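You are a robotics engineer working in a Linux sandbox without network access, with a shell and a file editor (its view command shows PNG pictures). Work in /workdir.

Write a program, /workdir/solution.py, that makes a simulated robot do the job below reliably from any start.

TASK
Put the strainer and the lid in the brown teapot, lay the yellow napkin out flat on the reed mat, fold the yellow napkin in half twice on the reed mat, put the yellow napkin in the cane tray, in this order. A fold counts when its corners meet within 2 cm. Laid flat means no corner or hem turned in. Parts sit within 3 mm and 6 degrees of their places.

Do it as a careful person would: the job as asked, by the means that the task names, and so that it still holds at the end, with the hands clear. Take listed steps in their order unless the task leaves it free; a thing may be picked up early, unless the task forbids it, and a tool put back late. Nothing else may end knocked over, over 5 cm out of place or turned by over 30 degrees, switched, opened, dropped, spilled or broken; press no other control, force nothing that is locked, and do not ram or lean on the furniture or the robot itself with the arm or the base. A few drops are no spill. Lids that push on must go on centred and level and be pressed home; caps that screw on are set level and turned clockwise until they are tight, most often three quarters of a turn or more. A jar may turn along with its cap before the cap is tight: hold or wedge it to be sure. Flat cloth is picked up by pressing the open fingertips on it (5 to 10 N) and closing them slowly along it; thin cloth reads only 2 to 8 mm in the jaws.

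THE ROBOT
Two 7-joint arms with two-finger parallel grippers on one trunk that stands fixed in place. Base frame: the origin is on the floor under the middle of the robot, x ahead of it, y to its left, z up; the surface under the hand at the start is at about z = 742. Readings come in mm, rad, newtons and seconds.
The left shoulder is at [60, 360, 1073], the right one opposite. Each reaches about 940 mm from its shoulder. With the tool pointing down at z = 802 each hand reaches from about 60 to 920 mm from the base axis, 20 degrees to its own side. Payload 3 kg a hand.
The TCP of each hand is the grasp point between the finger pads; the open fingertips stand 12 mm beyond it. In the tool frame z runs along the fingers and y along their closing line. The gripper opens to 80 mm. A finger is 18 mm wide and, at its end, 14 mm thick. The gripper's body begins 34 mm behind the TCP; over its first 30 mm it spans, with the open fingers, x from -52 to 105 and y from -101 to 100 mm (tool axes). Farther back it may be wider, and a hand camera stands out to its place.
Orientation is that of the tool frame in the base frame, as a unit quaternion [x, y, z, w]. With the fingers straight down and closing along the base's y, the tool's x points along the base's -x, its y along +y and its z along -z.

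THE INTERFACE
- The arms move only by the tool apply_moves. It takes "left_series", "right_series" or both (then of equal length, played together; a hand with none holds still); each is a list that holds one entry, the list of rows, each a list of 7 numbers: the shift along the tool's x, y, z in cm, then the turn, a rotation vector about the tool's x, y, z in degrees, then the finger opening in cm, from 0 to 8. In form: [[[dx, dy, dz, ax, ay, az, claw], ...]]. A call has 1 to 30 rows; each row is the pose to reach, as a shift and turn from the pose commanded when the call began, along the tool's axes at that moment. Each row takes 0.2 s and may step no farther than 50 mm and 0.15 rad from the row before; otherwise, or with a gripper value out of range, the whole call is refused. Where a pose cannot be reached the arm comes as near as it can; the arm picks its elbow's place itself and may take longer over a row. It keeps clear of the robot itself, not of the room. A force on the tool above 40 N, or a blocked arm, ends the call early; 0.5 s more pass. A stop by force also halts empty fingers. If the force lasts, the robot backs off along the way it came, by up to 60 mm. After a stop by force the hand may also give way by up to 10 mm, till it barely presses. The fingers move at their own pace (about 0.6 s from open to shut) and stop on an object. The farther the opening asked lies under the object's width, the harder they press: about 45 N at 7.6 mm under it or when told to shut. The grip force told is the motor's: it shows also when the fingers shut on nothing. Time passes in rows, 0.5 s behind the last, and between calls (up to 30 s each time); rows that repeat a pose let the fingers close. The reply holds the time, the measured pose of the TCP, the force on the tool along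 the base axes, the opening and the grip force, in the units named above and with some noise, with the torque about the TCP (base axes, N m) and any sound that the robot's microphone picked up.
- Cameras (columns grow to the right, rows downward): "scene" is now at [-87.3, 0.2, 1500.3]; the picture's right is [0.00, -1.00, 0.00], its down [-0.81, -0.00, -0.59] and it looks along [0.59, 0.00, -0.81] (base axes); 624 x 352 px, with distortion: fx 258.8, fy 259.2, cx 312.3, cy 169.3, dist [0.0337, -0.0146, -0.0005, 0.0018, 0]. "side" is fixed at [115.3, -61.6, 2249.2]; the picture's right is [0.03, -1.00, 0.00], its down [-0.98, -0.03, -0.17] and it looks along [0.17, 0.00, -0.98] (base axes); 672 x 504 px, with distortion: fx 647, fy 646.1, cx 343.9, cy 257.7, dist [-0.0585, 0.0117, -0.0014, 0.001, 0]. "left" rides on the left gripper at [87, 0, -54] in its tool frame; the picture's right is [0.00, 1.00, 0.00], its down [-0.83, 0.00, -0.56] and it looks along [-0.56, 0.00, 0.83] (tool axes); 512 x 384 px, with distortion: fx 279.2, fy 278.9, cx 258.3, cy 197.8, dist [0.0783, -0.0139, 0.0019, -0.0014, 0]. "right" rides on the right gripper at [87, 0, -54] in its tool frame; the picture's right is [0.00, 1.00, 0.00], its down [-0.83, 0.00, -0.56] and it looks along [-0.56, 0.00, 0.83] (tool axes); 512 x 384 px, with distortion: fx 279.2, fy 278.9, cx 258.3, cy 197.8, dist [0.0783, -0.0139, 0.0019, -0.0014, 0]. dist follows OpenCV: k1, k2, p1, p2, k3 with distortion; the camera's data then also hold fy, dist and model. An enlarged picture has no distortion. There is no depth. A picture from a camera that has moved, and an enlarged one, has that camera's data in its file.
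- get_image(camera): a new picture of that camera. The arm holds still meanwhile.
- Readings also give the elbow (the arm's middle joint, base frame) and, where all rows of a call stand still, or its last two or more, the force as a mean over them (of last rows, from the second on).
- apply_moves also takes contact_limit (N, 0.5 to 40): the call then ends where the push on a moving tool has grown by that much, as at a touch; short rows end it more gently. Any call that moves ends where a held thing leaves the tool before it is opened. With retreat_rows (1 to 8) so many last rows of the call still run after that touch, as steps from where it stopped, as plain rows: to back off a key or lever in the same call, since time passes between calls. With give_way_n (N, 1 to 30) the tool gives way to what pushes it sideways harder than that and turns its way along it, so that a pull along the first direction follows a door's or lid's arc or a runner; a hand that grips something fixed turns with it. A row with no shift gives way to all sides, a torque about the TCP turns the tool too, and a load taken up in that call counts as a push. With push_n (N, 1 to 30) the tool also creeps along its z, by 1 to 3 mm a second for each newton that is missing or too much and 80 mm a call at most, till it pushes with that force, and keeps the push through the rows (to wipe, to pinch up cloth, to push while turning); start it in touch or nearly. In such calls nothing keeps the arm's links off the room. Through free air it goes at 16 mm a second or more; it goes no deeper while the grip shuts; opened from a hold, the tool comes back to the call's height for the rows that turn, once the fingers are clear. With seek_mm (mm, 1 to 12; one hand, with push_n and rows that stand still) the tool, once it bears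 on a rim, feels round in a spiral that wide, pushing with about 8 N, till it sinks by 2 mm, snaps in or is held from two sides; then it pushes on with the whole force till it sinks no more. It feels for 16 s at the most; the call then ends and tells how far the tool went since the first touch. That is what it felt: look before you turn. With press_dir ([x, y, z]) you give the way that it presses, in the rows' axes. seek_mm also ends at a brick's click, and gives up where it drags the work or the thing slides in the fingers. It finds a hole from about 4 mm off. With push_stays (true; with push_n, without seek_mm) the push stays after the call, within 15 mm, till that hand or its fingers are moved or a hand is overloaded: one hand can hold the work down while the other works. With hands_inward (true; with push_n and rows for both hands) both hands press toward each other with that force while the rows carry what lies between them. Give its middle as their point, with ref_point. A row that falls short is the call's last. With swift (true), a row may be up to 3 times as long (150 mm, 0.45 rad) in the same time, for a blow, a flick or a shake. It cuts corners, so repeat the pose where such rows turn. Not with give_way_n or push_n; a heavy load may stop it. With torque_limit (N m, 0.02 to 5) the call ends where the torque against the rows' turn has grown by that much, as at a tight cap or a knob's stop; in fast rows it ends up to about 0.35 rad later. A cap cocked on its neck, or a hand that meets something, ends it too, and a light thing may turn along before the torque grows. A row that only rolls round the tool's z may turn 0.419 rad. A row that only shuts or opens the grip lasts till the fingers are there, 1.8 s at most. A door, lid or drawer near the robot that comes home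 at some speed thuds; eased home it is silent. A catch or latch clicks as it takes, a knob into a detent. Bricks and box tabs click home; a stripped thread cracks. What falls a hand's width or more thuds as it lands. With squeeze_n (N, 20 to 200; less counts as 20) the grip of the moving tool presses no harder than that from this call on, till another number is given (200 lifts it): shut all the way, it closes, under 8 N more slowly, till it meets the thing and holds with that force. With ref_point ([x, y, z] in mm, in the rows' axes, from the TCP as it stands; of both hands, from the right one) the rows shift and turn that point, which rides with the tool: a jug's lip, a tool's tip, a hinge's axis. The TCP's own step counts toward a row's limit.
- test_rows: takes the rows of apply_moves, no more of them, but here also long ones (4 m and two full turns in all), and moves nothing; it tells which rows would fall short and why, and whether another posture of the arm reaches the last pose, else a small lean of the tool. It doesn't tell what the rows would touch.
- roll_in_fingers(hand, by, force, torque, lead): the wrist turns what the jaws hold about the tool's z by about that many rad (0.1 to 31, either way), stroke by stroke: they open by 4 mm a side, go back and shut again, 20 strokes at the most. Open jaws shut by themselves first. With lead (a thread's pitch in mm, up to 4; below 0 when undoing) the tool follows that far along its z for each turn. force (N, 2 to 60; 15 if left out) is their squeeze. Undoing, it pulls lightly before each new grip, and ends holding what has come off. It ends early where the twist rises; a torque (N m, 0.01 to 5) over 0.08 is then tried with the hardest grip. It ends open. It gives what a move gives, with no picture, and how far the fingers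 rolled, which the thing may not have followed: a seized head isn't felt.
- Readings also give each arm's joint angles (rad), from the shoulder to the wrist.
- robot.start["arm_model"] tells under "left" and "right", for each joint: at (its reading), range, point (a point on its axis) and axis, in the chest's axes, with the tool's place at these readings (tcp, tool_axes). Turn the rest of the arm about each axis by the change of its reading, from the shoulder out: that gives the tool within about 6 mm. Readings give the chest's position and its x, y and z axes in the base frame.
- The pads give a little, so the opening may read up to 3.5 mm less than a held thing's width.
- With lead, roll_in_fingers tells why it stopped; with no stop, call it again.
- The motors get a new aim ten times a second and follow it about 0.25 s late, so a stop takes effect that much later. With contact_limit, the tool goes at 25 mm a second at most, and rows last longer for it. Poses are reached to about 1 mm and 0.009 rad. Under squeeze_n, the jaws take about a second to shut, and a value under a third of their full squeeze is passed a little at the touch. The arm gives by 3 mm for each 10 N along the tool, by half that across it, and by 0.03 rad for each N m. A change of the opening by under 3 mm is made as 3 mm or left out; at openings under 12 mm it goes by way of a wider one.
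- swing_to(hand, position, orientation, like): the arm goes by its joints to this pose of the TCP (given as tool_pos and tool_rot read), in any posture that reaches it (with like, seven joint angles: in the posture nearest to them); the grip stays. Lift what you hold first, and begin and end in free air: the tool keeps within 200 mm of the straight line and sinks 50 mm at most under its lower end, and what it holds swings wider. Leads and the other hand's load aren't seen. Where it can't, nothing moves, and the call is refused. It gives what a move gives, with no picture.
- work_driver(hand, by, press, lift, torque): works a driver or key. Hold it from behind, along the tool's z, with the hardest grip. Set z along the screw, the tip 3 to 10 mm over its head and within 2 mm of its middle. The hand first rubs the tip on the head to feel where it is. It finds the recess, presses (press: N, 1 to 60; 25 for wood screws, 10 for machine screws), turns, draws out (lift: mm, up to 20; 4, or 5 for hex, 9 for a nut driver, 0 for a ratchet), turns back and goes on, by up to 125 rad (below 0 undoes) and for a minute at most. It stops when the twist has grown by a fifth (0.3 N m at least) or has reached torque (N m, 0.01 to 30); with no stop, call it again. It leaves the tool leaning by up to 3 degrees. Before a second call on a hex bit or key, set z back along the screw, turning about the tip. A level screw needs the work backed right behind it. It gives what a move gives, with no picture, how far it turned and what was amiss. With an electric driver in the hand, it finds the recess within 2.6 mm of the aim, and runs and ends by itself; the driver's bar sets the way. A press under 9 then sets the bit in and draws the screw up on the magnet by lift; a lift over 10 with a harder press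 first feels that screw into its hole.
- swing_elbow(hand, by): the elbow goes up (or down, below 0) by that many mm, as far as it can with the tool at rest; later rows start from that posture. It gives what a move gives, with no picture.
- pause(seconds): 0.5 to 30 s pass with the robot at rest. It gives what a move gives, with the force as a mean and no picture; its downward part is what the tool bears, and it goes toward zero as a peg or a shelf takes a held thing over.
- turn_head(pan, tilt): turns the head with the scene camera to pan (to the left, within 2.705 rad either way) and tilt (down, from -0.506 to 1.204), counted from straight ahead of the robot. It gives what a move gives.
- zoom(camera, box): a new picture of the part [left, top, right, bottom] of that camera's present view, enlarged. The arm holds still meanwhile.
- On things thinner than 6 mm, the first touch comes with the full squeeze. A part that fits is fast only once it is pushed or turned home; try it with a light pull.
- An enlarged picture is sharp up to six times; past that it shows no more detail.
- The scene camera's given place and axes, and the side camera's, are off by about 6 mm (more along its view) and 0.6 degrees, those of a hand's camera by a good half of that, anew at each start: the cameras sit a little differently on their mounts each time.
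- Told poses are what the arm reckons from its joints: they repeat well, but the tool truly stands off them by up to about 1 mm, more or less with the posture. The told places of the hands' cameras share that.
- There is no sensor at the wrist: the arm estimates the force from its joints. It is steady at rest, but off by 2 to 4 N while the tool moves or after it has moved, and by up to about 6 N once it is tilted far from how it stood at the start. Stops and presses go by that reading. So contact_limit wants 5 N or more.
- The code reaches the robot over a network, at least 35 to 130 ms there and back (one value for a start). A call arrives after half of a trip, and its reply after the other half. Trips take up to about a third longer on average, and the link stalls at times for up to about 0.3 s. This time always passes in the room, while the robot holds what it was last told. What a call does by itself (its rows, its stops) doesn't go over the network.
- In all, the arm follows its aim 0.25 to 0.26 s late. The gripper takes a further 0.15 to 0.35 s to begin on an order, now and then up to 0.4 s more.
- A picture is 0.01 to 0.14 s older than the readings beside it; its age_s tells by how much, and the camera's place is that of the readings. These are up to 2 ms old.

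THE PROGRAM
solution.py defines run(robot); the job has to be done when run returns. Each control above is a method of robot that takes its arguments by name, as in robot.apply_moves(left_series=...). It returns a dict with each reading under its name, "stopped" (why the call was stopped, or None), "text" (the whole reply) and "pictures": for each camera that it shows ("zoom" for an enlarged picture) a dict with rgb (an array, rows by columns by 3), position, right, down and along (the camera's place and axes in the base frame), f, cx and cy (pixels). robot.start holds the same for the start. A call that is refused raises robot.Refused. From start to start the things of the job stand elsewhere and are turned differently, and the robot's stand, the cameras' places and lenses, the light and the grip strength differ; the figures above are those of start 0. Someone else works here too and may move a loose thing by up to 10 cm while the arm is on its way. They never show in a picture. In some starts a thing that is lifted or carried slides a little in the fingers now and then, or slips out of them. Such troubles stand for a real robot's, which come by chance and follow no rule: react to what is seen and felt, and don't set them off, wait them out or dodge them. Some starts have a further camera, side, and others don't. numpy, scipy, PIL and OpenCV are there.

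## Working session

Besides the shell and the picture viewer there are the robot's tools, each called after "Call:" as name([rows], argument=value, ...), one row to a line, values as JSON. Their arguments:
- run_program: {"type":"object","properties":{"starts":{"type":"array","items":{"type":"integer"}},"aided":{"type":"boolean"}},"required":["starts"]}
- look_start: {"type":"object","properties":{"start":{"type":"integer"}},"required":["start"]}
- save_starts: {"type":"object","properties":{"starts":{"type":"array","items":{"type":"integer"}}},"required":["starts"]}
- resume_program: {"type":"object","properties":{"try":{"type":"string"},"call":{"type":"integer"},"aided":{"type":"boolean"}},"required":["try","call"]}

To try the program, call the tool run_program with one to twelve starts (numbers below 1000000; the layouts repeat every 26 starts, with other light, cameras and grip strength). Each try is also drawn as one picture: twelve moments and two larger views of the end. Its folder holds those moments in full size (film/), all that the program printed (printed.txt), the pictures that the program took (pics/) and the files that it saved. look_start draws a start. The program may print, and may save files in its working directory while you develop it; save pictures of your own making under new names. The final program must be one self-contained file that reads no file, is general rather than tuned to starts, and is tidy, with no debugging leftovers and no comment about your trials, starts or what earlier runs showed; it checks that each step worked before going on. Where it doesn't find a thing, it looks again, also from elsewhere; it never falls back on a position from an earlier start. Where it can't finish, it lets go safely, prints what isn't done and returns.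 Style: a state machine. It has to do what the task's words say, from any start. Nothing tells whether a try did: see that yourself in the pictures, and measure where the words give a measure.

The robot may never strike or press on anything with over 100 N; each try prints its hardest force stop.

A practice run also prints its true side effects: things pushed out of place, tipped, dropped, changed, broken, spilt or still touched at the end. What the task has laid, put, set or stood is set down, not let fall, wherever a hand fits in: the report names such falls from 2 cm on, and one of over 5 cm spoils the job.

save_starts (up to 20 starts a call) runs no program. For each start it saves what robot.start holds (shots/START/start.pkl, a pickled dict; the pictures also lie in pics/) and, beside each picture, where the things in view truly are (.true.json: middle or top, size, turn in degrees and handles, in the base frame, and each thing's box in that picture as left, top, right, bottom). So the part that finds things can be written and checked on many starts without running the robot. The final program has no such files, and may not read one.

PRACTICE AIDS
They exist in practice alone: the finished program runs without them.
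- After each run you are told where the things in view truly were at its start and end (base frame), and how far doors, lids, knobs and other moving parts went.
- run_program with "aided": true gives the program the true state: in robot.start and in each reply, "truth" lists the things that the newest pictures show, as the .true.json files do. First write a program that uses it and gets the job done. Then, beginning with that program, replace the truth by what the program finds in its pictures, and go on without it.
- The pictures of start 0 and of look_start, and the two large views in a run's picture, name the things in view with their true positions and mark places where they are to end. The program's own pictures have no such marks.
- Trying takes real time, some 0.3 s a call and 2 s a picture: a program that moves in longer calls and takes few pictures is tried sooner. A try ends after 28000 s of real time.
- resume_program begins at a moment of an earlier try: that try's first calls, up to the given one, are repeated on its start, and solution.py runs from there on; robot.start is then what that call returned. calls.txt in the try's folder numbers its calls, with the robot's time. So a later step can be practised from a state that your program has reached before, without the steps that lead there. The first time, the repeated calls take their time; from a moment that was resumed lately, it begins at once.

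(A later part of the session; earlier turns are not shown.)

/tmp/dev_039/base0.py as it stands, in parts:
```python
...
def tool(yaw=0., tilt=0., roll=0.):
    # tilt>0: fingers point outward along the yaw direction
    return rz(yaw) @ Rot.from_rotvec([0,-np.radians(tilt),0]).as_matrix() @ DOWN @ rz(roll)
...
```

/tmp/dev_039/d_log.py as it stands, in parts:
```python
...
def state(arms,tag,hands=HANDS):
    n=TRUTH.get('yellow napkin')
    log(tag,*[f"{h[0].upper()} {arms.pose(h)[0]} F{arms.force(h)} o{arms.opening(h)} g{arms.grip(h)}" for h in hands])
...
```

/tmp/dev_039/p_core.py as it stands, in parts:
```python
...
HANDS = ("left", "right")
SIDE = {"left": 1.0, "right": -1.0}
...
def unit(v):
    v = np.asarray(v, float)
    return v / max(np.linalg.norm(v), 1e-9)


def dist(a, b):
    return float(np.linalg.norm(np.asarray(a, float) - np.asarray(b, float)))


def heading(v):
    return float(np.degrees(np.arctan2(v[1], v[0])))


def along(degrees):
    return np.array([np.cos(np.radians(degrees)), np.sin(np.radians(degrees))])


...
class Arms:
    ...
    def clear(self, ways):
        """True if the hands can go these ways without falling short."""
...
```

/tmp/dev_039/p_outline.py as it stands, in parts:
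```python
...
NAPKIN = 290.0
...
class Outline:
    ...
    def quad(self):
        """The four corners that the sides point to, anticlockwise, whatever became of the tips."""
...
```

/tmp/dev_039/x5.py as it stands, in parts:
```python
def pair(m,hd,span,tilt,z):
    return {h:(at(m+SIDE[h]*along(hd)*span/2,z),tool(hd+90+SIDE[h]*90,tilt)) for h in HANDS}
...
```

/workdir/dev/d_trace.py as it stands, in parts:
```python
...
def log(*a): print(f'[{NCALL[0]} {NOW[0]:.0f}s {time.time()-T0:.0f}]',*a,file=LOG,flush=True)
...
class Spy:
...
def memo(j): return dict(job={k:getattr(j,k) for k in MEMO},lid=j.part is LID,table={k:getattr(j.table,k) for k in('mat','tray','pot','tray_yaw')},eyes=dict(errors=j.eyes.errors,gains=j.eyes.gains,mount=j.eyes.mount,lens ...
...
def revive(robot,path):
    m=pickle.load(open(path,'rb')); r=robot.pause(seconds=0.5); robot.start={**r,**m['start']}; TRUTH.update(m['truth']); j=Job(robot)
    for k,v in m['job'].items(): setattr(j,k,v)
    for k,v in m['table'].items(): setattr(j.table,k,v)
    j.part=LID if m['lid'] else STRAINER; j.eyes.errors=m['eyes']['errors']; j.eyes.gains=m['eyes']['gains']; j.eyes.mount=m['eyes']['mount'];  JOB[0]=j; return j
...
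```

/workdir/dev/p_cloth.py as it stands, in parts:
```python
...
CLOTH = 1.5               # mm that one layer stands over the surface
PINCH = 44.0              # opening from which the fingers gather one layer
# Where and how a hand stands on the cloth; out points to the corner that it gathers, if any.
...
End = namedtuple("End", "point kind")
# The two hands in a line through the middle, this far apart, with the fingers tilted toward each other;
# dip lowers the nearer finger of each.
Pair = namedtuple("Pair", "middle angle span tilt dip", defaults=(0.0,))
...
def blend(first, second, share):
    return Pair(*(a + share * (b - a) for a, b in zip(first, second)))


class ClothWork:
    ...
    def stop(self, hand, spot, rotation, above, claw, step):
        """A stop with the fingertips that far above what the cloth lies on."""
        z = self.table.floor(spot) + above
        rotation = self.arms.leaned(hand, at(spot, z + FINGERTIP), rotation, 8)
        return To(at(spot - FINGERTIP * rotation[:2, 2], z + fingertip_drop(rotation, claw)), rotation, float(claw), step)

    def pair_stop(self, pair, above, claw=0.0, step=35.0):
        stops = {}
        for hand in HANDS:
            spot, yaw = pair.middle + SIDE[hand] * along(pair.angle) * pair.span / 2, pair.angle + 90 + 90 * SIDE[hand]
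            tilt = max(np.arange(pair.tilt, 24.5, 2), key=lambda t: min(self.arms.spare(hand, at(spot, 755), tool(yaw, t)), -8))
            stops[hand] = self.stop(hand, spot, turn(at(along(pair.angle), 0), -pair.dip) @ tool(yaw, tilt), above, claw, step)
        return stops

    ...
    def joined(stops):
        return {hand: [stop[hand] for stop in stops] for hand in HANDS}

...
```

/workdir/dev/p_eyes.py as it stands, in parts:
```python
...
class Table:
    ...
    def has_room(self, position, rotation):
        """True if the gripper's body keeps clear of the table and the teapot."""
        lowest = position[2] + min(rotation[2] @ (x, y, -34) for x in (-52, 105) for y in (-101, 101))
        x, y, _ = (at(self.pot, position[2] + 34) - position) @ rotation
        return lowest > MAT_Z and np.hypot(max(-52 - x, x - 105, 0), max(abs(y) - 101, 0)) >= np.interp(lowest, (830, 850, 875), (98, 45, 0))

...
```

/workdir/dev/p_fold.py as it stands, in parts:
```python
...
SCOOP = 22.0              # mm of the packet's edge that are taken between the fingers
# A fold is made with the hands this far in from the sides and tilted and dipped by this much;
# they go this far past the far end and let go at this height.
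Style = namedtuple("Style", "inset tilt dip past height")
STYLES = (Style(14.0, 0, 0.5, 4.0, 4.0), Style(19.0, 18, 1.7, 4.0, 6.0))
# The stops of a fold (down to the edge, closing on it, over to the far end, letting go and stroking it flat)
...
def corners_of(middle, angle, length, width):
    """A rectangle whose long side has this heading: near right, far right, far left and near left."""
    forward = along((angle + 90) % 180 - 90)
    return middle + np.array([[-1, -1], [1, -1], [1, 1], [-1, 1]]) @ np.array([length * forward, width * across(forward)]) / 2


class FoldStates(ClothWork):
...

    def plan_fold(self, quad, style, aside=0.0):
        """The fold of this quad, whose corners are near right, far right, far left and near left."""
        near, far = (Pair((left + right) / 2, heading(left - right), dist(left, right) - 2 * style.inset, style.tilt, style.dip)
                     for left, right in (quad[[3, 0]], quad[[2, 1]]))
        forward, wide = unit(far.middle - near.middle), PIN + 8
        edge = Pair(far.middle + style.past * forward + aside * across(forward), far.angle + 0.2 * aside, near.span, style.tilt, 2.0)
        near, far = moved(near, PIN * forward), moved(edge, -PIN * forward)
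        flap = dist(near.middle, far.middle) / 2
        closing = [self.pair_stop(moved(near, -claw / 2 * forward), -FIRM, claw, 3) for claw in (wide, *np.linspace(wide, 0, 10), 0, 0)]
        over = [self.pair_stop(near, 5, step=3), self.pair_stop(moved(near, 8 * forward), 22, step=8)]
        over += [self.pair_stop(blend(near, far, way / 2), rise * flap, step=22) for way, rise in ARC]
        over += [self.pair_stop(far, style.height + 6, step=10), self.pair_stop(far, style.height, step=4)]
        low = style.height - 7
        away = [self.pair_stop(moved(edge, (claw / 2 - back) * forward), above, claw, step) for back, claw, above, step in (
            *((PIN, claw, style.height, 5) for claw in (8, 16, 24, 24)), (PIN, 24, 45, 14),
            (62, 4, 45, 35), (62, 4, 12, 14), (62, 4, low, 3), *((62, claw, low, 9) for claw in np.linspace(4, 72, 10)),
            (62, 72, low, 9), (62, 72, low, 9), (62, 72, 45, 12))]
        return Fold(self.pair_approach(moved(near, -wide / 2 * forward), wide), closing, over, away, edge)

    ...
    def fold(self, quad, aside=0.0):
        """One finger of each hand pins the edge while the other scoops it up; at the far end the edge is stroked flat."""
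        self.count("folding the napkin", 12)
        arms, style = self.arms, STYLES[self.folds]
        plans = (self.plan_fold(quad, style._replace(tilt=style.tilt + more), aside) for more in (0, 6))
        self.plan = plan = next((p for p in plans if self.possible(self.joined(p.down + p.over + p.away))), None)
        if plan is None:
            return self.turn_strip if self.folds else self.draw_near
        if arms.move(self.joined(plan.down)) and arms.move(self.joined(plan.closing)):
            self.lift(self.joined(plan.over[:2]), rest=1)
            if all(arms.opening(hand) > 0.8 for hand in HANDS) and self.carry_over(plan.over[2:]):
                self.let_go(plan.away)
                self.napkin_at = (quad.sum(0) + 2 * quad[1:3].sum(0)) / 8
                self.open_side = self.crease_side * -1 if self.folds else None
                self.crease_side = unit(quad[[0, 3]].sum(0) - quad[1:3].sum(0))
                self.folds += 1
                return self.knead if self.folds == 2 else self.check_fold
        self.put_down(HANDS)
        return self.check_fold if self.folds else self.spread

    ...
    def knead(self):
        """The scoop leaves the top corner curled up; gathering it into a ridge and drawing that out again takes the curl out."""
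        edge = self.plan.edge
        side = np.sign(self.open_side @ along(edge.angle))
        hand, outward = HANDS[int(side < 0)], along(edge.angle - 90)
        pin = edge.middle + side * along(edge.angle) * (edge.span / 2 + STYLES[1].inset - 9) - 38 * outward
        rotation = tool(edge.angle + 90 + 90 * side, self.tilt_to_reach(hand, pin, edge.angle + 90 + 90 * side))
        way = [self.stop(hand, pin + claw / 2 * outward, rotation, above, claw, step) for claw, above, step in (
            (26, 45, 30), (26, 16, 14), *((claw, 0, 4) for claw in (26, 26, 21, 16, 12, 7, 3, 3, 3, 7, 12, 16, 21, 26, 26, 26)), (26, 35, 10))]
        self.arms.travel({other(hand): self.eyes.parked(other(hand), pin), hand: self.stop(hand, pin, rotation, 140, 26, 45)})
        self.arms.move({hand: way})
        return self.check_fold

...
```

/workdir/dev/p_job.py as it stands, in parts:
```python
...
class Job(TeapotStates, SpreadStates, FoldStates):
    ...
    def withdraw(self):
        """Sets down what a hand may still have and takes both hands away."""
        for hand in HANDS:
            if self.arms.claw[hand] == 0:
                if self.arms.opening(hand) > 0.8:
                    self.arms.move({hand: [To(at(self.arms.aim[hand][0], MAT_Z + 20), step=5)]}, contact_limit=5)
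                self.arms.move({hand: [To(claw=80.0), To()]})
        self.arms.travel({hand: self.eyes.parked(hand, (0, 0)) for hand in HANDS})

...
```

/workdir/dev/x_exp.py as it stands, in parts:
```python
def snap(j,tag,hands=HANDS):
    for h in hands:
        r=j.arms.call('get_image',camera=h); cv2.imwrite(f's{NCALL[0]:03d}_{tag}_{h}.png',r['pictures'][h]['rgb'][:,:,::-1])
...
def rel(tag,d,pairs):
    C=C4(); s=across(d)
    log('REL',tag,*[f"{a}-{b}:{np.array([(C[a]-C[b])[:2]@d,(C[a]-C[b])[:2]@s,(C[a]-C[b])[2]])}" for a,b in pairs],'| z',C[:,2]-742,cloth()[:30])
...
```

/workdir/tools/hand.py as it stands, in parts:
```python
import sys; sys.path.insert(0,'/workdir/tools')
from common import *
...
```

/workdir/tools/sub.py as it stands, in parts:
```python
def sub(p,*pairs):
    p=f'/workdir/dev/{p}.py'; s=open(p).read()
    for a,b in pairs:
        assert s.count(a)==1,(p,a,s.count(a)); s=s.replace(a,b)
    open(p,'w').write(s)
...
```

```bash
cd /workdir/dev; cat d_trace.py x_lab.py; cat x_exp.py | tail -40; cat ../tools/mk.sh 2>/dev/null || cat tools/mk.sh; ls . tools ../tools 2>/dev/null
```

```text
# ======== development only
import os, time, pickle, re, json, traceback
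np.set_printoptions(precision=1, suppress=True, linewidth=200)
T0=time.time(); LOG=open('log.txt','a'); START=int((re.findall(r'start(\d+)',os.getcwd()) or [0])[-1])
TRUTH={}; NCALL=[0]; NOW=[0.]; STATE=['']; JOB=[None]; HOOK={}
def log(*a): print(f'[{NCALL[0]} {NOW[0]:.0f}s {time.time()-T0:.0f}]',*a,file=LOG,flush=True)
def note_truth(r):
    for t in r.get('truth',[]): TRUTH[t['name']]=t
def cloth():
    n=TRUTH.get('yellow napkin')
    if not n: return ''
    C=np.array(n['own_corners']); D=np.linalg.norm(C[:,None]-C,axis=-1)
    return f"open {n['lies_open']} near {np.sort(D,1)[:,1].max():.0f} all {D.max():.0f} {C.astype(int).tolist()}"
def parts(): return [(k[-6:],TRUTH[k]['centre'],TRUTH[k]['tilt']) for k in ('teapot strainer','brown teapot lid','brown teapot') if k in TRUTH]
def hands(): 
    a=JOB[0].arms; return ' '.join(f"{h[0].upper()}{a.pose(h)[0]} F{a.force(h)} o{a.opening(h)} g{a.grip(h)}" for h in HANDS)
class Spy:
    def __init__(s,robot): s.r=robot; s.start=robot.start; s.Refused=robot.Refused; note_truth(robot.start)
    def __getattr__(s,name):
        def f(**a):
            NCALL[0]+=1
            try: r=getattr(s.r,name)(**a)
            except s.Refused as e: log('   REFUSED',name,str(e)[:200]); raise
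            note_truth(r); NOW[0]=r.get('t',NOW[0])
            if name=='apply_moves' and HOOK.get('text'): log(r['text'][:1500])
            if name=='swing_to': log('   SWING',a['hand'],'like' in a)
            if r.get('stopped'): log('   STOP',r['stopped'][:90],[r.get(h+'_opening') for h in HANDS])
            if name in('apply_moves','test_rows') and ('short' in r['text'] or 'sound' in r['text']): log('   TEXT' if name!='test_rows' else '   TEST',[l[:170] for l in r['text'].split('\n') if 'short' in l or 'sound' in l])
            if name=='apply_moves' and ('push_n' in a or 'contact_limit' in a): log('   moved',{k:v for k,v in a.items() if k in('push_n','contact_limit')},*[f"{h[0].upper()}{np.array(r[h+'_tool_pos'])} F{np.array(r[h+'_ft_force'])} o{r[h+'_opening']}" for h in HANDS if h+'_series' in a])
            return r
        return f
def wrap_method(cls,name,after):
    old=getattr(cls,name)
    def new(self,*a,**k):
        r=old(self,*a,**k); after(self,r,*a,**k); return r
    new.__name__=name; setattr(cls,name,new)
def _moved(s,r,ways,*a,**k):
    off={h:(round(dist(s.pose(h)[0],s.aim[h][0]),1),round(float(Rotation.from_matrix(s.aim[h][1].T@s.pose(h)[1]).magnitude()),3)) for h in ways}
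    if not r or any(a>3.5 and s.pose(h)[0][2]>775 or b>.03 for h,(a,b) in off.items()): log('   move',r,off)
wrap_method(Arms,'move',_moved)
def keep(tag,view,**more):
    t=JOB[0].table
    pickle.dump(dict(view={**view.__dict__,'rgb':view.rgb.astype(np.float16)},truth=dict(TRUTH),state=STATE[0],mat=t.mat,tray=t.tray,tray_yaw=t.tray_yaw,pot=t.pot,**more),open(f'v{NCALL[0]:04d}_{STATE[0]}_{tag}.pkl','wb'))
LAST=[None]
def _seen(s,r,cam,*a): LAST[0]=(r,cam); (STATE[0] in('survey','find_part','pick_part','seat_part','check_seat','fold_once','fold_again','stow') and keep(cam,r))
wrap_method(Eyes,'view',_seen); wrap_method(Eyes,'close_up',_seen)
def quadlog(o):
    if o.area<7e4: return ''
    q=np.array([f.point for f in o.flaws()[::2]]); return 'L'+str(np.r_[np.linalg.norm(np.roll(q,-1,0)-q,axis=1),dist(q[0],q[2]),dist(q[1],q[3])].round().astype(int))
def _napkin(s,o):
    keep('napkin',LAST[0][0],hand=LAST[0][1],c=o.middle,did=HOOK.get('did',''),held=s.held); b=o.box()
    log('NAPKIN after',HOOK.get('did',''),'area',round(o.area/841),'box',np.linalg.norm(b[1:],axis=1),'flaws',np.array([f.size for f in o.flaws()]) if o.area>7e4 else '',cloth(),quadlog(o))
wrap_method(ClothWork,'see_napkin',_napkin)
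wrap_method(ClothWork,'pinch',lambda s,r,g: log('   pinch',r,[(x.spot,round(x.yaw),x.tilt,int(x.out.any())) for x in g.values()],[s.arms.opening(h) for h in g]))
wrap_method(ClothWork,'press',lambda s,r,g: log('   press',[(round(float(r[h]-s.touch(g[h])[2]),1),float(s.arms.force(h)[2])) for h in g]))
wrap_method(ClothWork,'slide',lambda s,r,*a,**k: log('   slide',r,*a))
wrap_method(ClothWork,'lift',lambda s,r,w,**k: log('   lift',r,[(s.arms.opening(h),s.arms.grip(h)) for h in w],cloth() if STATE[0][:4] in('fold','stow') else ''))
def C4(): return np.array(TRUTH['yellow napkin']['own_corners'],float)
def stage(tag): log('   STAGE',tag,json.dumps(dict(C=C4().tolist(),L=JOB[0].arms.pose('left')[0].tolist(),R=JOB[0].arms.pose('right')[0].tolist(),o=[JOB[0].arms.opening(h) for h in HANDS])))
def zkeep(j,tag,w=120):
    for h in HANDS:
        r=j.arms.call('zoom',camera=h,box=[256-w,max(384-int(w*1.5),0),256+w,384]); keep(tag+'_'+h,View(r['pictures']['zoom'],j.eyes.gains[h]).remounted(j.eyes.errors[h]),pose=j.arms.pose(h))
def _over(s,stops):
    stage('grip')
    for k in range(len(stops)):
        if not s.arms.move(s.joined(stops[k:k+1])): return False
        stage(f'arc{k}')
        if k==1 and s.folds: zkeep(s,'mid',255)
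    return True
if HOOK.get('split',True): FoldStates.carry_over=_over
def _letgo(s,stops):
    s.arms.move(s.joined(stops[:5])); stage('open'); s.arms.move(s.joined(stops[5:]))
FoldStates.let_go=_letgo
_fold=FoldStates.fold
def _fold2(s,quad,aside=0.): log('   QUAD',json.dumps(np.round(quad,1).tolist())); log('   ASIDE',aside); stage('start'); return _fold(s,quad,aside)
FoldStates.fold=_fold2
wrap_method(FoldStates,'knead',lambda s,r: stage('kneaded'))
wrap_method(FoldStates,'scoop',lambda s,r,*a: stage('scooped'))
wrap_method(FoldStates,'fold',lambda s,r,*a: (stage('done'),log('   fold',r.__name__,s.napkin_at,s.crease_side)))
wrap_method(TeapotStates,'see_part',lambda s,r,*a,**k: log('   see',r,parts()[int(s.part is LID):][:1]))
wrap_method(Table,'pot_in',lambda s,r,*a: log('   pot',r,parts()))
wrap_method(Table,'find_mat',lambda s,r: log('   mat',s.mat,TRUTH.get('reed mat',{}).get('top'),s.eyes.errors['left'],s.eyes.errors['right']))
wrap_method(Table,'find_tray',lambda s,r: log('   tray',s.tray,s.tray_yaw,TRUTH.get('cane tray',{}).get('centre')))
MEMO=('chance','tries','steps_done','spot','foot','hand','clutter','napkin_at','held','stalls','widest','misses','quad','cures','folds','crease_side','open_side','strip_heading')
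def memo(j): return dict(job={k:getattr(j,k) for k in MEMO},lid=j.part is LID,table={k:getattr(j.table,k) for k in('mat','tray','pot','tray_yaw')},eyes=dict(errors=j.eyes.errors,gains=j.eyes.gains,mount=j.eyes.mount,lens={h:v.__dict__ for h,v in j.eyes.lens.items()}),start={k:j.arms.robot.start[k] for k in('arm_model','chest position','pictures')},claw=j.arms.claw,aim=j.arms.aim,truth=dict(TRUTH))
def drive(j,state,limit):
    JOB[0]=j; prev=''
    try:
        while state and NOW[0]<limit and state.__name__!=HOOK.get('until'):
            STATE[0]=n=state.__name__
            if n in('spread','check_fold','find_part','check_stowed'): pickle.dump(memo(j),open(f'memo{NCALL[0]:04d}_{n}.pkl','wb'))
            if n in('drag','lay','comb','iron','tauten','turn_round','fold_once','fold_again','turn_strip','draw_near','stow','knead') or n=='centre' and prev!='comb': HOOK['did']=n+(str(j.worst) if n in('comb','iron') else '')
            log('STATE',n,*(parts() if n in('check_seat','part_slipped') or n=='spread' and 'did' not in HOOK else []))
            state=state(); prev=n
            if state is None and HOOK.get('again'): log('DONE',cloth()); j.tries.clear(); state=j.start_over
    except Stuck as e: log('STUCK',e); print('Stuck',e)
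    except Exception: log('CRASH',traceback.format_exc()); print(traceback.format_exc())
    j.withdraw(); log('END',j.steps_done,cloth()); print('steps',j.steps_done,'t',NOW[0])
def revive(robot,path):
    m=pickle.load(open(path,'rb')); r=robot.pause(seconds=0.5); robot.start={**r,**m['start']}; TRUTH.update(m['truth']); j=Job(robot)
    for k,v in m['job'].items(): setattr(j,k,v)
    for k,v in m['table'].items(): setattr(j.table,k,v)
    j.part=LID if m['lid'] else STRAINER; j.eyes.errors=m['eyes']['errors']; j.eyes.gains=m['eyes']['gains']; j.eyes.mount=m['eyes']['mount'];  JOB[0]=j; return j
def run(robot):
    j=Job(Spy(robot)); drive(j,j.survey,LIMIT)

def snap(j,tag,hands=HANDS):
    for h in hands:
        r=j.arms.call('get_image',camera=h); cv2.imwrite(f's{NCALL[0]:03d}_{tag}_{h}.png',r['pictures'][h]['rgb'][:,:,::-1])
hands_=hands
def after1(robot):
    j=revive(Spy(robot),'/workdir/runs/018_start9/memo0171_look_at_smoothing.pkl'); j.cures=np.zeros(8,int)
    j.crease_side=along(55.); j.top=[0,3]; j.folds=1; j.napkin_at=np.array([608.,-8]); STATE[0]='lab'; return j
def flat9(robot):
    j=revive(Spy(robot),'/workdir/runs/018_start9/memo0171_look_at_smoothing.pkl'); j.cures=np.zeros(8,int); STATE[0]='lab'; return j
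def zsnap(j,tag,h,w=96):
    r=j.arms.call('zoom',camera=h,box=[256-w,int(310-w*.75),256+w,min(int(310+w*.75),384)]); cv2.imwrite(f's{NCALL[0]:03d}_{tag}_{h}.png',r['pictures']['zoom']['rgb'][:,:,::-1])
    log('SNAP',tag,j.arms.pose(h)[0],j.arms.force(h),'o',j.arms.opening(h),cloth())
def variant():
    p='/workdir/dev/queue.txt'; q=open(p).read().split(); open(p,'w').write(' '.join(q[1:])); log('VARIANT',q[0]); return q[0]
def rel(tag,d,pairs):
    C=C4(); s=across(d)
    log('REL',tag,*[f"{a}-{b}:{np.array([(C[a]-C[b])[:2]@d,(C[a]-C[b])[:2]@s,(C[a]-C[b])[2]])}" for a,b in pairs],'| z',C[:,2]-742,cloth()[:30])
def pr(left,right,tilt,inset,inset_r=None):
    u=unit(left-right); left=left-inset*u; right=right+(inset if inset_r is None else inset_r)*u
    return Pair((left+right)/2,heading(u),dist(left,right),tilt)
def sh(p,v): return p._replace(middle=p.middle+v)
def both(j,tag,w=96):
    for h in HANDS: zsnap(j,tag,h,w)
def scoop2(j,src,d,pin=28,g0=36,depth=3,tag=None):
    a=j.arms; P=lambda c:sh(src,d*(pin-c/2))
    ok=a.move(j.joined(j.pair_approach(P(g0),g0)))
    a.move(j.joined([j.pair_stop(P(g0),-depth,g0,3)]*2))
    log('pressed',ok,hands())
    a.move(j.joined([j.pair_stop(P(c),-depth,c,3) for c in (*np.arange(g0-4,0,-4),0,0,0)]))
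    j.lift(j.joined([j.pair_stop(P(0),5,step=3)]*2+[j.pair_stop(sh(P(0),8*d),22,step=8)]),rest=2)
    if tag: both(j,tag+'grip')
def arc(j,src,dst,d,pin=28,over=0,end=5):
    p,q=sh(src,d*pin),sh(dst,d*(over-pin)); R=dist(p.middle,q.middle)/2
    return j.arms.move(j.joined([j.pair_stop(blend(p,q,s/2),z*R,step=22) for s,z in ((.3,.45),(.65,.75),(1,.9),(1.35,.8),(1.65,.55),(1.9,.22))]+[j.pair_stop(q,end+6,step=10),j.pair_stop(q,end,step=4)]),rest=1)
def letgo(j,dst,d,pin=28,over=0,end=5,claw=24):
    q=sh(dst,d*(over-pin))
    j.arms.move(j.joined([j.pair_stop(q,end,claw)]*3+[j.pair_stop(q,45,claw,12)]))
def flatten(j,dst,d,back=60,wide=72,depth=1.5):
    a=j.arms; P=lambda c:sh(dst,d*(c/2-back))
    a.move(j.joined([j.pair_stop(P(0),45,4.0),j.pair_stop(P(0),8,4.0,14),j.pair_stop(P(0),-depth,4.0,3),j.pair_stop(P(0),-depth,4.0)]))
    log('pressed',hands())
    a.move(j.joined([j.pair_stop(P(c),-depth,c,9) for c in np.linspace(4,wide,10)[1:]]+[j.pair_stop(P(wide),-depth,wide)]*2+[j.pair_stop(P(wide),45,wide,12)]))
def look(j,tag):
    HOOK['did']=tag; j.napkin_at=C4()[:,:2].mean(0); j.napkin=j.see_napkin()
def sweep(j,dst,d,pin=28,over=0,end=4,claw=30,far=52):
    q=sh(dst,d*(over-pin))
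    j.arms.move(j.joined([j.pair_stop(q,end,claw)]*3+[j.pair_stop(sh(q,far*d),end,claw,9),j.pair_stop(sh(q,far*d),45,claw,12)]))
def flatten2(j,dst,d,back=60,wide=72,depth=3,lean=2.):
    a=j.arms; R=turn(at(across(d),0),-lean)
    def S(c,above,step=35):
        s=j.pair_stop(sh(dst,d*(c/2-back)),above,c,step)
        return {h:t._replace(rotation=R@t.rotation,position=t.position+UP*(c/2+7)*np.sin(np.radians(lean))) for h,t in s.items()}
    a.move(j.joined([S(4,45),S(4,8,14),S(4,-depth,3),S(4,-depth)]))
    log('pressed',hands())
    a.move(j.joined([S(c,-depth,9) for c in np.linspace(4,wide,10)[1:]]+[S(wide,-depth)]*2+[S(wide,45,12)]))
def one(j,h,hem,d,c,pin,above,step=3,lean=0.,yaw=None):
    yaw=min((heading(d)+90,heading(d)-90),key=lambda y:abs(j.arms.roll(h,hem,y))) if yaw is None else yaw
    R=turn(at(across(d),0),-lean)@tool(yaw); spot=hem+d*(pin-c/2)
    return To(at(spot-FINGERTIP*R[:2,2],MAT_Z+above+fingertip_drop(R,c)),R,float(c),step)
def zs(j,tag,h,w=110):
    r=j.arms.call('zoom',camera=h,box=[256-w,max(384-int(1.5*w),0),256+w,384]); cv2.imwrite(f's{NCALL[0]:03d}_{tag}_{h}.png',r['pictures']['zoom']['rgb'][:,:,::-1])
    log('SNAP',tag,j.arms.pose(h)[0],j.arms.force(h),'o',j.arms.opening(h),cloth())
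def fold1h(j,h,src,dst,pairs,pin=28,lean=4.,end=6,tag='g'):
    a=j.arms; d=unit(dst-src); yaw=min((heading(d)+90,heading(d)-90),key=lambda y:max(abs(a.roll(h,src,y)),abs(a.roll(h,dst,y))))
    S=lambda c,above,step=3,pin=pin,lean=lean:one(j,h,src,d,c,pin,above,step,lean,yaw)
    c0=pin+8; L=dist(src,dst); R=L/2-pin
    a.travel({h:S(c0,130,45),other(h):j.eyes.parked(other(h),min(src,dst,key=lambda p:SIDE[h]*p[1]))})
    a.move({h:[S(c0,30,40),S(c0,6,14),S(c0,-3),S(c0,-3)]})
    a.move({h:[S(c,-3) for c in (*np.arange(c0-4,0,-4),0,0,0)]})
    j.lift({h:[S(0,5),S(0,22,8,pin+8,0)]},rest=1); zs(j,tag+'grip',h,200); rel('grip',d,pairs)
    arc=[S(0,z*R,22,pin+s*R,0) for s,z in ((.3,.45),(.65,.8),(1,.97),(1.35,.8),(1.65,.55),(1.9,.22))]
    a.move({h:arc[:2]},rest=1); zs(j,tag+'mid',h,255)
    a.move({h:arc[2:5]},rest=1); zs(j,tag+'late',h,255); rel('late',d,pairs)
    a.move({h:arc[5:]+[S(0,end+6,10,L-pin,0),S(0,end,4,L-pin,0)]},rest=1); zs(j,tag+'end',h,255); rel('end',d,pairs)
    a.move({h:[S(14,end,3,L-pin+7,0)]*3+[S(14,35,12,L-pin+7,0)]},rest=1); zs(j,tag+'open',h,255); rel('open',d,pairs)
    I=lambda c,above,step:S(c,above,step,L-pin-27+c,-2.)
    a.move({h:[I(4,35,20),I(4,10,14),I(4,0,3),I(4,0,3)]+[I(c,0,9) for c in np.linspace(4,62,9)[1:]]+[I(62,0,3)]*2+[I(62,45,12)]},rest=1); zs(j,tag+'iron',h,255); rel('iron',d,pairs)
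def pats(j,a_,b_,inward,n,d,pairs,depth=-1.,back=7.,hand=None,tag='pat'):
    a=j.arms; u=unit(b_-a_); mid=(a_+b_)/2; h=hand or HANDS[int(mid[1]<-30)]
    yaw=min((heading(u)+90,heading(u)-90),key=lambda y:abs(a.roll(h,mid,y))); R=tool(yaw); L=dist(a_,b_)
    ss=sorted(np.linspace(-L/2+22,L/2-22,n),key=abs)
    P=lambda s,z,step:To(at(mid+s*u+back*inward,MAT_Z+FINGERTIP+z),R,14.,step)
    a.travel({h:P(0,140,45),other(h):j.eyes.parked(other(h),min(a_,b_,key=lambda p:SIDE[h]*p[1]))})
    for s in ss:
        a.move({h:[P(s,26,45),P(s,12,14),P(s,depth,4),P(s,depth,4)]}); log('pat',s,hands())
        a.move({h:[P(s,26,14)]}); rel(f'{tag}{s:.0f}',d,pairs)
    return h
def end2(robot):
    j=flat9(robot); a=j.arms; tips={h:a.pose(h)[0][:2]+FINGERTIP*a.pose(h)[1][:2,2] for h in HANDS}
    e=pr(tips['left'],tips['right'],18,0); d=along(e.angle-90); dst=sh(e,22*d); j.folds=2; j.crease_side=-d
    return j,dst,d,[(0,2),(1,2),(3,2)]
def stp(j,dst,d,A,c,above,step=35,lean=0.):
    R=turn(at(across(d),0),-lean); s=j.pair_stop(sh(dst,d*(A+c/2)),above,c,step)
    return {h:t._replace(rotation=R@t.rotation,position=t.position+UP*(c/2+7)*np.sin(np.radians(abs(lean)))) for h,t in s.items()}
def release(j,dst,d,over=6,end=6,claw=24):
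    a=j.arms; A=over-28
    a.move(j.joined([stp(j,dst,d,A,c,end,4) for c in (0,8,16,claw,claw)]+[stp(j,dst,d,A,claw,45,12)]))
def iron2(j,dst,d,back=60,wide=72,depth=0,lean=2.):
    a=j.arms; S=lambda c,z,s=35:stp(j,dst,d,-back,c,z,s,lean)
    a.move(j.joined([S(4,45),S(4,12,14),S(4,-depth,3),S(4,-depth)]+[S(c,-depth,9) for c in np.linspace(4,wide,10)[1:]]+[S(wide,-depth)]*2+[S(wide,45,12)]),rest=1)
def go1(j,h,tip,din,pin,c,lean=0.):
    j.arms.travel({h:one(j,h,tip,din,c,pin,140,45,lean),other(h):j.eyes.parked(other(h),tip)})
def iron1(j,h,tip,din,pin=50,wide=58,depth=0,lean=2.):
    S=lambda c,z,s=35:one(j,h,tip,din,c,pin,z,s,lean)
    j.arms.move({h:[S(4,40),S(4,12,14),S(4,-depth,3),S(4,-depth)]+[S(c,-depth,9) for c in np.linspace(4,wide,9)[1:]]+[S(wide,-depth)]*2+[S(wide,35,12)]},rest=1)
def knead(j,h,tip,din,cover=8,c0=26,c1=3,depth=0,lean=0.,tag='k',reopen=True):
    S=lambda c,z,s=35:one(j,h,tip,din,c,cover+c0,z,s,lean); a=j.arms
    a.move({h:[S(c0,35),S(c0,16,14),S(c0,-depth,4),S(c0,-depth)]},rest=1); log(hands()); zs(j,tag+'press',h,130)
    a.move({h:[S(c,-depth,4) for c in np.linspace(c0,c1,6)[1:]]},rest=2); zs(j,tag+'shut',h,130)
    a.move({h:([S(c,-depth,4) for c in np.linspace(c1,c0,6)[1:]]+[S(c0,-depth)]*2 if reopen else [])+[S(c0,35,10)]},rest=1); zs(j,tag+'off',h,130)
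    P=lambda s,z,step:To(at(mid+s*u+back*inward,MAT_Z+FINGERTIP+z),R,14.,step)
    a.travel({h:P(0,140,45),other(h):j.eyes.parked(other(h),min(a_,b_,key=lambda p:SIDE[h]*p[1]))})
    for s in ss:
        a.move({h:[P(s,26,45),P(s,12,14),P(s,depth,4),P(s,depth,4)]}); log('pat',s,hands())
        a.move({h:[P(s,26,14)]}); rel(f'{tag}{s:.0f}',d,pairs)
    return h
def end2(robot):
    j=flat9(robot); a=j.arms; tips={h:a.pose(h)[0][:2]+FINGERTIP*a.pose(h)[1][:2,2] for h in HANDS}
    e=pr(tips['left'],tips['right'],18,0); d=along(e.angle-90); dst=sh(e,22*d); j.folds=2; j.crease_side=-d
    return j,dst,d,[(0,2),(1,2),(3,2)]
def stp(j,dst,d,A,c,above,step=35,lean=0.):
    R=turn(at(across(d),0),-lean); s=j.pair_stop(sh(dst,d*(A+c/2)),above,c,step)
    return {h:t._replace(rotation=R@t.rotation,position=t.position+UP*(c/2+7)*np.sin(np.radians(abs(lean)))) for h,t in s.items()}
def release(j,dst,d,over=6,end=6,claw=24):
    a=j.arms; A=over-28
    a.move(j.joined([stp(j,dst,d,A,c,end,4) for c in (0,8,16,claw,claw)]+[stp(j,dst,d,A,claw,45,12)]))
def iron2(j,dst,d,back=60,wide=72,depth=0,lean=2.):
    a=j.arms; S=lambda c,z,s=35:stp(j,dst,d,-back,c,z,s,lean)
    a.move(j.joined([S(4,45),S(4,12,14),S(4,-depth,3),S(4,-depth)]+[S(c,-depth,9) for c in np.linspace(4,wide,10)[1:]]+[S(wide,-depth)]*2+[S(wide,45,12)]),rest=1)
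def go1(j,h,tip,din,pin,c,lean=0.):
    j.arms.travel({h:one(j,h,tip,din,c,pin,140,45,lean),other(h):j.eyes.parked(other(h),tip)})
def iron1(j,h,tip,din,pin=50,wide=58,depth=0,lean=2.):
    S=lambda c,z,s=35:one(j,h,tip,din,c,pin,z,s,lean)
    j.arms.move({h:[S(4,40),S(4,12,14),S(4,-depth,3),S(4,-depth)]+[S(c,-depth,9) for c in np.linspace(4,wide,9)[1:]]+[S(wide,-depth)]*2+[S(wide,35,12)]},rest=1)
def knead(j,h,tip,din,cover=8,c0=26,c1=3,depth=0,lean=0.,tag='k',reopen=True):
    S=lambda c,z,s=35:one(j,h,tip,din,c,cover+c0,z,s,lean); a=j.arms
    a.move({h:[S(c0,35),S(c0,16,14),S(c0,-depth,4),S(c0,-depth)]},rest=1); log(hands()); zs(j,tag+'press',h,130)
    a.move({h:[S(c,-depth,4) for c in np.linspace(c0,c1,6)[1:]]},rest=2); zs(j,tag+'shut',h,130)
    a.move({h:([S(c,-depth,4) for c in np.linspace(c1,c0,6)[1:]]+[S(c0,-depth)]*2 if reopen else [])+[S(c0,35,10)]},rest=1); zs(j,tag+'off',h,130)
def run(robot):
    global FIRM
    j=revive(Spy(robot),'/workdir/runs/040_start9/memo0023_check_fold.pkl'); a=j.arms; STATE[0]='lab'
    dip,FIRM,inset=map(float,variant().split(','))
    q=np.array([[397.7, 24.5], [656.6, -141.0], [727.1, -21.6], [478.8, 140.5]]); plan=j.plan_fold(q,STYLES[1]._replace(dip=dip,inset=inset,tilt=0)); d=unit(q[1]-q[0]); P=[(2,1),(3,1)]
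    L=lambda s:{'left':j.joined(s)['left']}
    a.travel({'left':plan.down[0]['left'],'right':j.eyes.parked('right',q[0])})
    a.move(L(plan.down[1:]))
    for k0,k1 in ((0,6),(6,8),(8,13)):
        a.move(L(plan.closing[k0:k1])); log(hands()[:60]); rel('c',d,P); zs(j,f'c{k1}','left',100)
    j.lift(L(plan.over[:2]),rest=1); zs(j,'up22','left',100); rel('up22',d,P)
#!/bin/bash
# mk.sh            clean build;   mk.sh LIMIT [extra.py]   development build
cd /workdir/dev; cat p_head.py p_core.py p_shapes.py p_outline.py p_eyes.py p_teapot.py p_cloth.py p_fold.py p_job.py > ../solution.py
if [ -n "$1" ]; then cat d_trace.py >> ../solution.py; echo "LIMIT=$1" >> ../solution.py; fi
if [ -n "$2" ]; then cat $2 >> ../solution.py; fi
python3 -m py_compile ../solution.py && wc -l ../solution.py
.:
base0.py
d_draw.py
d_job.py
d_log.py
d_resume.py
d_trace.py
e1.py
e2.py
e3.py
e4.py
e5.py
e6.py
p_cloth.py
p_core.py
p_eyes.py
p_fold.py
p_head.py
p_job.py
p_outline.py
p_shapes.py
p_teapot.py
queue.txt
t1.py
x1.py
x2.py
x3.py
x4.py
x5.py
x_again.py
x_exp.py
x_film.py
x_lab.py
x_until.py
x_var.py

../tools:
b.sh
big.py
common.py
corn2.py
corners.py
drawn.py
ex.py
fake.py
flaws.py
folds.py
hand.py
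mk.sh
mont.py
naps.py
ov2.py
overview.py
plans.py
quaderr.py
reach.py
rows.py
seq.py
smoke.py
snaps.py
stages.py
sub.py
tagged.py
```

```bash
cd /workdir/dev; cat ../tools/sub.py; cat > /tmp/run_part.py <<'EOF'
def run(robot):
    j=revive(Spy(robot),'/workdir/runs/040_start9/memo0023_check_fold.pkl'); a=j.arms; STATE[0]='lab'
    def stops(pair,tilts,above,claw):
        return {h:j.pair_stop(pair._replace(tilt=t),above,claw)[h] for h,t in zip(HANDS,tilts)}
    for goal,mid in ((147,(560,0)),(33,(560,0)),(147,(620,-120)),(33,(620,-120)),(33,(470,-60)),(147,(470,-60))):
        q=corners_of(np.array(mid,float),goal,NAPKIN,NAPKIN/2); out=[]
        for tc,tk,span in ((0,26,120),(3,26,120),(6,26,120),(9,26,120),(0,23,120),(6,22,120),(12,22,120)):
            tilts=(tc,tk) if goal>90 else (tk,tc); res=''
            near,far=(Pair((l+r)/2,heading(l-r),span,0) for l,r in (q[[3,0]],q[[2,1]]))
            def S(pair,above,claw):
                d={}
                for h,t in zip(HANDS,tilts):
                    spot,yaw=pair.middle+SIDE[h]*along(pair.angle)*pair.span/2,pair.angle+90+90*SIDE[h]
                    d[h]=j.stop(h,spot,tool(yaw,t),above,claw,45)
                return d
            for p,ab in ((near,0),(blend(near,far,.5),120),(blend(near,far,.92),0)):
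                ways=j.joined([S(p._replace(span=340),ab+125,30),S(p,ab+60,30),S(p,ab,30)])
                res+='Y' if a.clear(ways) else 'n'
            out.append(f'{tc},{tk}:{res}')
        log('RES',goal,mid,*out)
EOF
cat x_lab.py /tmp/run_part.py > x_exp.py; cd ..; tools/mk.sh 9999 x_exp.py
```

```text
def sub(p,*pairs):
    p=f'/workdir/dev/{p}.py'; s=open(p).read()
    for a,b in pairs:
        assert s.count(a)==1,(p,a,s.count(a)); s=s.replace(a,b)
    open(p,'w').write(s)
def between(p,a,b,new):
    f=f'/workdir/dev/{p}.py'; s=open(f).read(); i=s.index(a); j=s.index(b,i) if b else len(s); open(f,'w').write(s[:i]+new+s[j:])
1816 ../solution.py
```

Call:
resume_program(try="040_start9", call=196, aided=true)

```text
start 9: the program ran to its end; ended at 404 s after 127 calls; force stops 0; side effects: none; picture: runs/047_start9/film.png
truly, at the start (base frame, mm): teapot strainer middle [791.0, 246.0, 768.0], turned -126.0 degrees; brown teapot lid middle [676.0, 387.0, 756.0], turned 84.0 degrees; yellow napkin middle [511.0, 308.0, 761.0], its own corners [[429.0, 308.0, 741.0], [483.0, 249.0, 741.0], [607.0, 260.0, 757.0], [477.0, 340.0, 777.0]], 23% lying open; reed mat top [565.0, -70.0, 742.0], turned 0.0 degrees; tea tray top [547.0, -420.0, 745.0], turned -90.0 degrees
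truly, at the end (base frame, mm): teapot strainer middle [670.0, -423.0, 808.0], turned -125.0 degrees; brown teapot lid middle [669.0, -424.0, 846.0], turned 84.0 degrees; yellow napkin middle [565.0, 1.0, 745.0], its own corners [[727.0, -22.0, 754.0], [719.0, -14.0, 745.0], [480.0, 141.0, 745.0], [483.0, 135.0, 754.0]], 49% lying open; reed mat top [565.0, -70.0, 742.0], turned 0.0 degrees; tea tray top [547.0, -420.0, 745.0], turned -90.0 degrees; brown teapot middle [670.0, -420.0, 785.0], turned -90.0 degrees; cane tray middle [547.0, -420.0, 751.0], turned -90.0 degrees
```

```bash
cd /workdir; grep RES runs/047*/log.txt; grep TEST runs/047*/log.txt | cut -c1-330 | head -8
```

```text
[22 389s 19] RES 147 (560, 0) 0,26:YYY 3,26:YYY 6,26:YYY 9,26:YYY 0,23:YYY 6,22:YYY 12,22:YYY
[43 389s 36] RES 33 (560, 0) 0,26:YYY 3,26:YYY 6,26:YYY 9,26:YYY 0,23:YYY 6,22:YYY 12,22:YYY
[64 389s 48] RES 147 (620, -120) 0,26:YYY 3,26:YYY 6,26:YYY 9,26:YYY 0,23:nYY 6,22:YYY 12,22:YYY
[85 389s 56] RES 33 (620, -120) 0,26:YYY 3,26:YYY 6,26:YYY 9,26:YYY 0,23:YYY 6,22:YYY 12,22:YYY
[106 389s 71] RES 33 (470, -60) 0,26:YYY 3,26:YYY 6,26:YYY 9,26:YYY 0,23:YYY 6,22:YYY 12,22:YYY
[127 389s 104] RES 147 (470, -60) 0,26:nYY 3,26:nYY 6,26:nYY 9,26:nYY 0,23:nYY 6,22:nYY 12,22:nYY
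[56 389s 43]    TEST ['left hand would fall short: row 23 (row 23: the arm would meet the other arm; short by 11.0 mm and 0.0 rad; another posture of the arm reaches the last pose)']
[107 389s 74]    TEST ['right hand would fall short: row 15, 16, 17, 18 (row 15: joint 4 at its end (1 is at the shoulder); short by 23.0 mm and 0.035 rad; another posture of the arm reaches the']
[110 389s 79]    TEST ['right hand would fall short: row 15, 16, 17, 18 (row 15: joint 4 at its end (1 is at the shoulder); short by 23.0 mm and 0.035 rad; another posture of the arm reaches the']
[113 389s 84]    TEST ['right hand would fall short: row 16, 17, 18, 19 (row 16: joint 4 at its end (1 is at the shoulder); short by 23.0 mm and 0.035 rad; another posture of the arm reaches the']
[116 389s 90]    TEST ['right hand would fall short: row 16, 17, 18, 19 (row 16: joint 4 at its end (1 is at the shoulder); short by 23.0 mm and 0.035 rad; another posture of the arm reaches the']
[119 389s 95]    TEST ['right hand would fall short: row 15, 16, 17, 18 (row 15: joint 4 at its end (1 is at the shoulder); short by 10.0 mm and 0.017 rad; another posture of the arm reaches the']
[122 389s 99]    TEST ['right hand would fall short: row 16, 17, 18, 19 (row 16: joint 4 at its end (1 is at the shoulder); short by 10.0 mm and 0.017 rad; another posture of the arm reaches the']
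[125 389s 103]    TEST ['right hand would fall short: row 16, 17, 18, 19 (row 16: joint 4 at its end (1 is at the shoulder); short by 10.0 mm and 0.017 rad; another posture of the arm reaches the']
```

```bash
cd /workdir/dev; cp -r /workdir/dev /tmp/dev_047; cat > /tmp/e.py <<'EOF'
import sys; sys.path.insert(0,'/workdir/tools')
from sub import *
sub('p_cloth',
('''# The two hands in a line through the middle, this far apart, with the fingers tilted toward each other;
# dip lowers the nearer finger of each.''','''# The two hands in a line through the middle, this far apart, with the fingers tilted toward each other
# (alike, or left and right); dip lowers the nearer finger of each.'''),
('''        for hand in HANDS:
            spot, yaw = pair.middle''','''        for hand, least in zip(HANDS, np.broadcast_to(pair.tilt, 2)):
            spot, yaw = pair.middle'''),
('np.arange(pair.tilt, 24.5, 2)','np.arange(least, MOST_TILT + 1, 2)'),
('''PINCH = 44.0 ''','''MOST_TILT = 24.0          # beyond it the gripper's body would meet the table
PINCH = 44.0 '''))
sub('p_fold',
('''# A fold is made with the hands this far in from the sides and tilted and dipped by this much;
# they go this far past the far end and let go at this height.
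Style = namedtuple("Style", "inset tilt dip past height")
STYLES = (Style(14.0, 0, 0.5, 4.0, 4.0), Style(19.0, 18, 1.7, 4.0, 6.0))''',
'''# A fold is made with the hands (the one farther from the robot first) this far in from the sides and tilted
# and dipped by this much; they go this far past the far end and let go at this height.
# Only upright fingers get under two loose layers, so the hand at the first crease makes room.
Style = namedtuple("Style", "insets tilts dip past height")
STYLES = (Style((14.0, 14.0), (0.0, 0.0), 0.5, 4.0, 4.0), Style((14.0, 10.0), (0.0, MOST_TILT), 0.7, 4.0, 6.0))'''),
('''    def plan_fold(self, quad, style, aside=0.0):''','''    def plan_fold(self, quad, style, aside=0.0, tilt=0.0):'''),
('''        near, far = (Pair((left + right) / 2, heading(left - right), dist(left, right) - 2 * style.inset, style.tilt, style.dip)
                     for left, right in (quad[[3, 0]], quad[[2, 1]]))''',
'''        insets, tilts = np.array([style.insets, np.maximum(style.tilts, tilt)])[:, ::1 if quad[3, 0] > quad[0, 0] else -1]
        near, far = (Pair((left + right + unit(left - right) * np.diff(insets)) / 2, heading(left - right),
                          dist(left, right) - insets.sum(), tilts, style.dip) for left, right in (quad[[3, 0]], quad[[2, 1]]))'''),
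('near.span, style.tilt, 2.0)','near.span, tilts, 2.0)'),
('''(self.plan_fold(quad, style._replace(tilt=style.tilt + more), aside) for more in (0, 6))''','''(self.plan_fold(quad, style, aside, tilt) for tilt in (0, 3, 6))'''),
('STYLES[1].inset - 9','STYLES[1].insets[0] - 9'))
sub('p_eyes',
('''min(rotation[2] @ (x, y, -34) for x in (-52, 105) for y in (-101, 101))''','''min(rotation[2] @ (x, y, -34) for x, wide in ((-52, 101), (52, 101), (100, 30)) for y in (-wide, wide))'''))
EOF
python3 /tmp/e.py; cat > /tmp/run_part.py <<'EOF'
def run(robot):
    j=revive(Spy(robot),'/workdir/runs/040_start9/memo0023_check_fold.pkl'); a=j.arms
    q=np.array([[397.7, 24.5], [656.6, -141.0], [727.1, -21.6], [478.8, 140.5]]); d=unit(q[1]-q[0]); P=[(0,1),(2,1),(3,1)]
    STATE[0]='fold_again'; HOOK['did']='fold_again'
    s=j.fold(q); rel('folded',d,P); log(s.__name__); snap(j,'folded')
    if s.__name__=='knead': s=s(); rel('kneaded',d,P)
    HOOK['until']='stow'; drive2(j,s)
def drive2(j,state):
    while state and state.__name__!=HOOK.get('until'):
        STATE[0]=n=state.__name__; log('STATE',n); state=state()
        if n=='check_fold': pickle.dump(memo(j),open(f'memo_end.pkl','wb')); break
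    log('next',state.__name__)
EOF
cat x_lab.py /tmp/run_part.py > x_exp.py; cd ..; tools/mk.sh 9999 x_exp.py
```

```text
1811 ../solution.py
```

Call:
resume_program(try="040_start9", call=196, aided=true)

```text
start 9: the program ran to its end; ended at 446 s after 27 calls; force stops 0; side effects: none; picture: runs/048_start9/film.png
truly, at the start (base frame, mm): teapot strainer middle [791.0, 246.0, 768.0], turned -126.0 degrees; brown teapot lid middle [676.0, 387.0, 756.0], turned 84.0 degrees; yellow napkin middle [511.0, 308.0, 761.0], its own corners [[429.0, 308.0, 741.0], [483.0, 249.0, 741.0], [607.0, 260.0, 757.0], [477.0, 340.0, 777.0]], 23% lying open; reed mat top [565.0, -70.0, 742.0], turned 0.0 degrees; tea tray top [547.0, -420.0, 745.0], turned -90.0 degrees
truly, at the end (base frame, mm): teapot strainer middle [670.0, -423.0, 808.0], turned -125.0 degrees; brown teapot lid middle [669.0, -424.0, 846.0], turned 84.0 degrees; yellow napkin middle [628.0, -43.0, 746.0], its own corners [[728.0, -20.0, 746.0], [718.0, -16.0, 744.0], [713.0, -8.0, 747.0], [728.0, -21.0, 747.0]], 26% lying open; reed mat top [565.0, -70.0, 742.0], turned 0.0 degrees; tea tray top [547.0, -420.0, 745.0], turned -90.0 degrees; brown teapot middle [670.0, -420.0, 785.0], turned -90.0 degrees; cane tray middle [547.0, -420.0, 751.0], turned -90.0 degrees
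```

```bash
cd /workdir; grep -v STAGE runs/048*/log.txt | cut -c1-260; python3 tools/stages.py 048; ls runs/048*/
```

```text
[1 389s 2]    QUAD [[397.7, 24.5], [656.6, -141.0], [727.1, -21.6], [478.8, 140.5]]
[1 389s 2]    ASIDE 0.0
[5 402s 42]    lift True [(2.0, 24.9), (9.5, 21.6)] open 0.45 near 19 all 265 [[725, -23, 754], [718, -15, 745], [502, 120, 761], [509, 122, 779]]
[17 421s 124]    fold knead [628.5 -40.3] [-0.8  0.5]
[17 421s 124] REL folded 0-1:[11.4  2.6  2. ] 2-1:[-1.   5.3  5. ] 3-1:[11.4  2.6  3. ] | z [4. 2. 7. 5.] open 0.26 near 7 all 13 [[730,
[17 421s 124] knead
[21 432s 150] REL kneaded 0-1:[10.6  2.   2. ] 2-1:[-8.5  4.   3. ] 3-1:[11.1  1.2  3. ] | z [4. 2. 5. 5.] open 0.26 near 10 all 20 [[728
[21 432s 150] STATE check_fold
[23 440s 161]    SWING left True
[24 440s 162] NAPKIN after fold_again area 27 box [152.3 156.4] flaws  open 0.26 near 10 all 20 [[728, -20, 746], [718, -16, 744], [713, -8, 747], [728, -21, 747]] 
[26 446s 169]    SWING left True
[27 446s 171]    pot None [('rainer', [670.0, -423.0, 808.0], 0), ('ot lid', [669.0, -424.0, 846.0], 0), ('teapot', [670.0, -420.0, 785.0], 0)]
[27 446s 171]    tray [ 549.3 -419.6] 0 [547.0, -420.0, 751.0]
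[27 446s 171] next stow
fold_once
fold_again
calls.txt
film
film.png
log.txt
memo_end.pkl
pics
printed.txt
s018_folded_left.png
s019_folded_right.png
solution.py
v0008_fold_again_mid_left.pkl
v0009_fold_again_mid_right.pkl
v0024_check_fold_napkin.pkl
```

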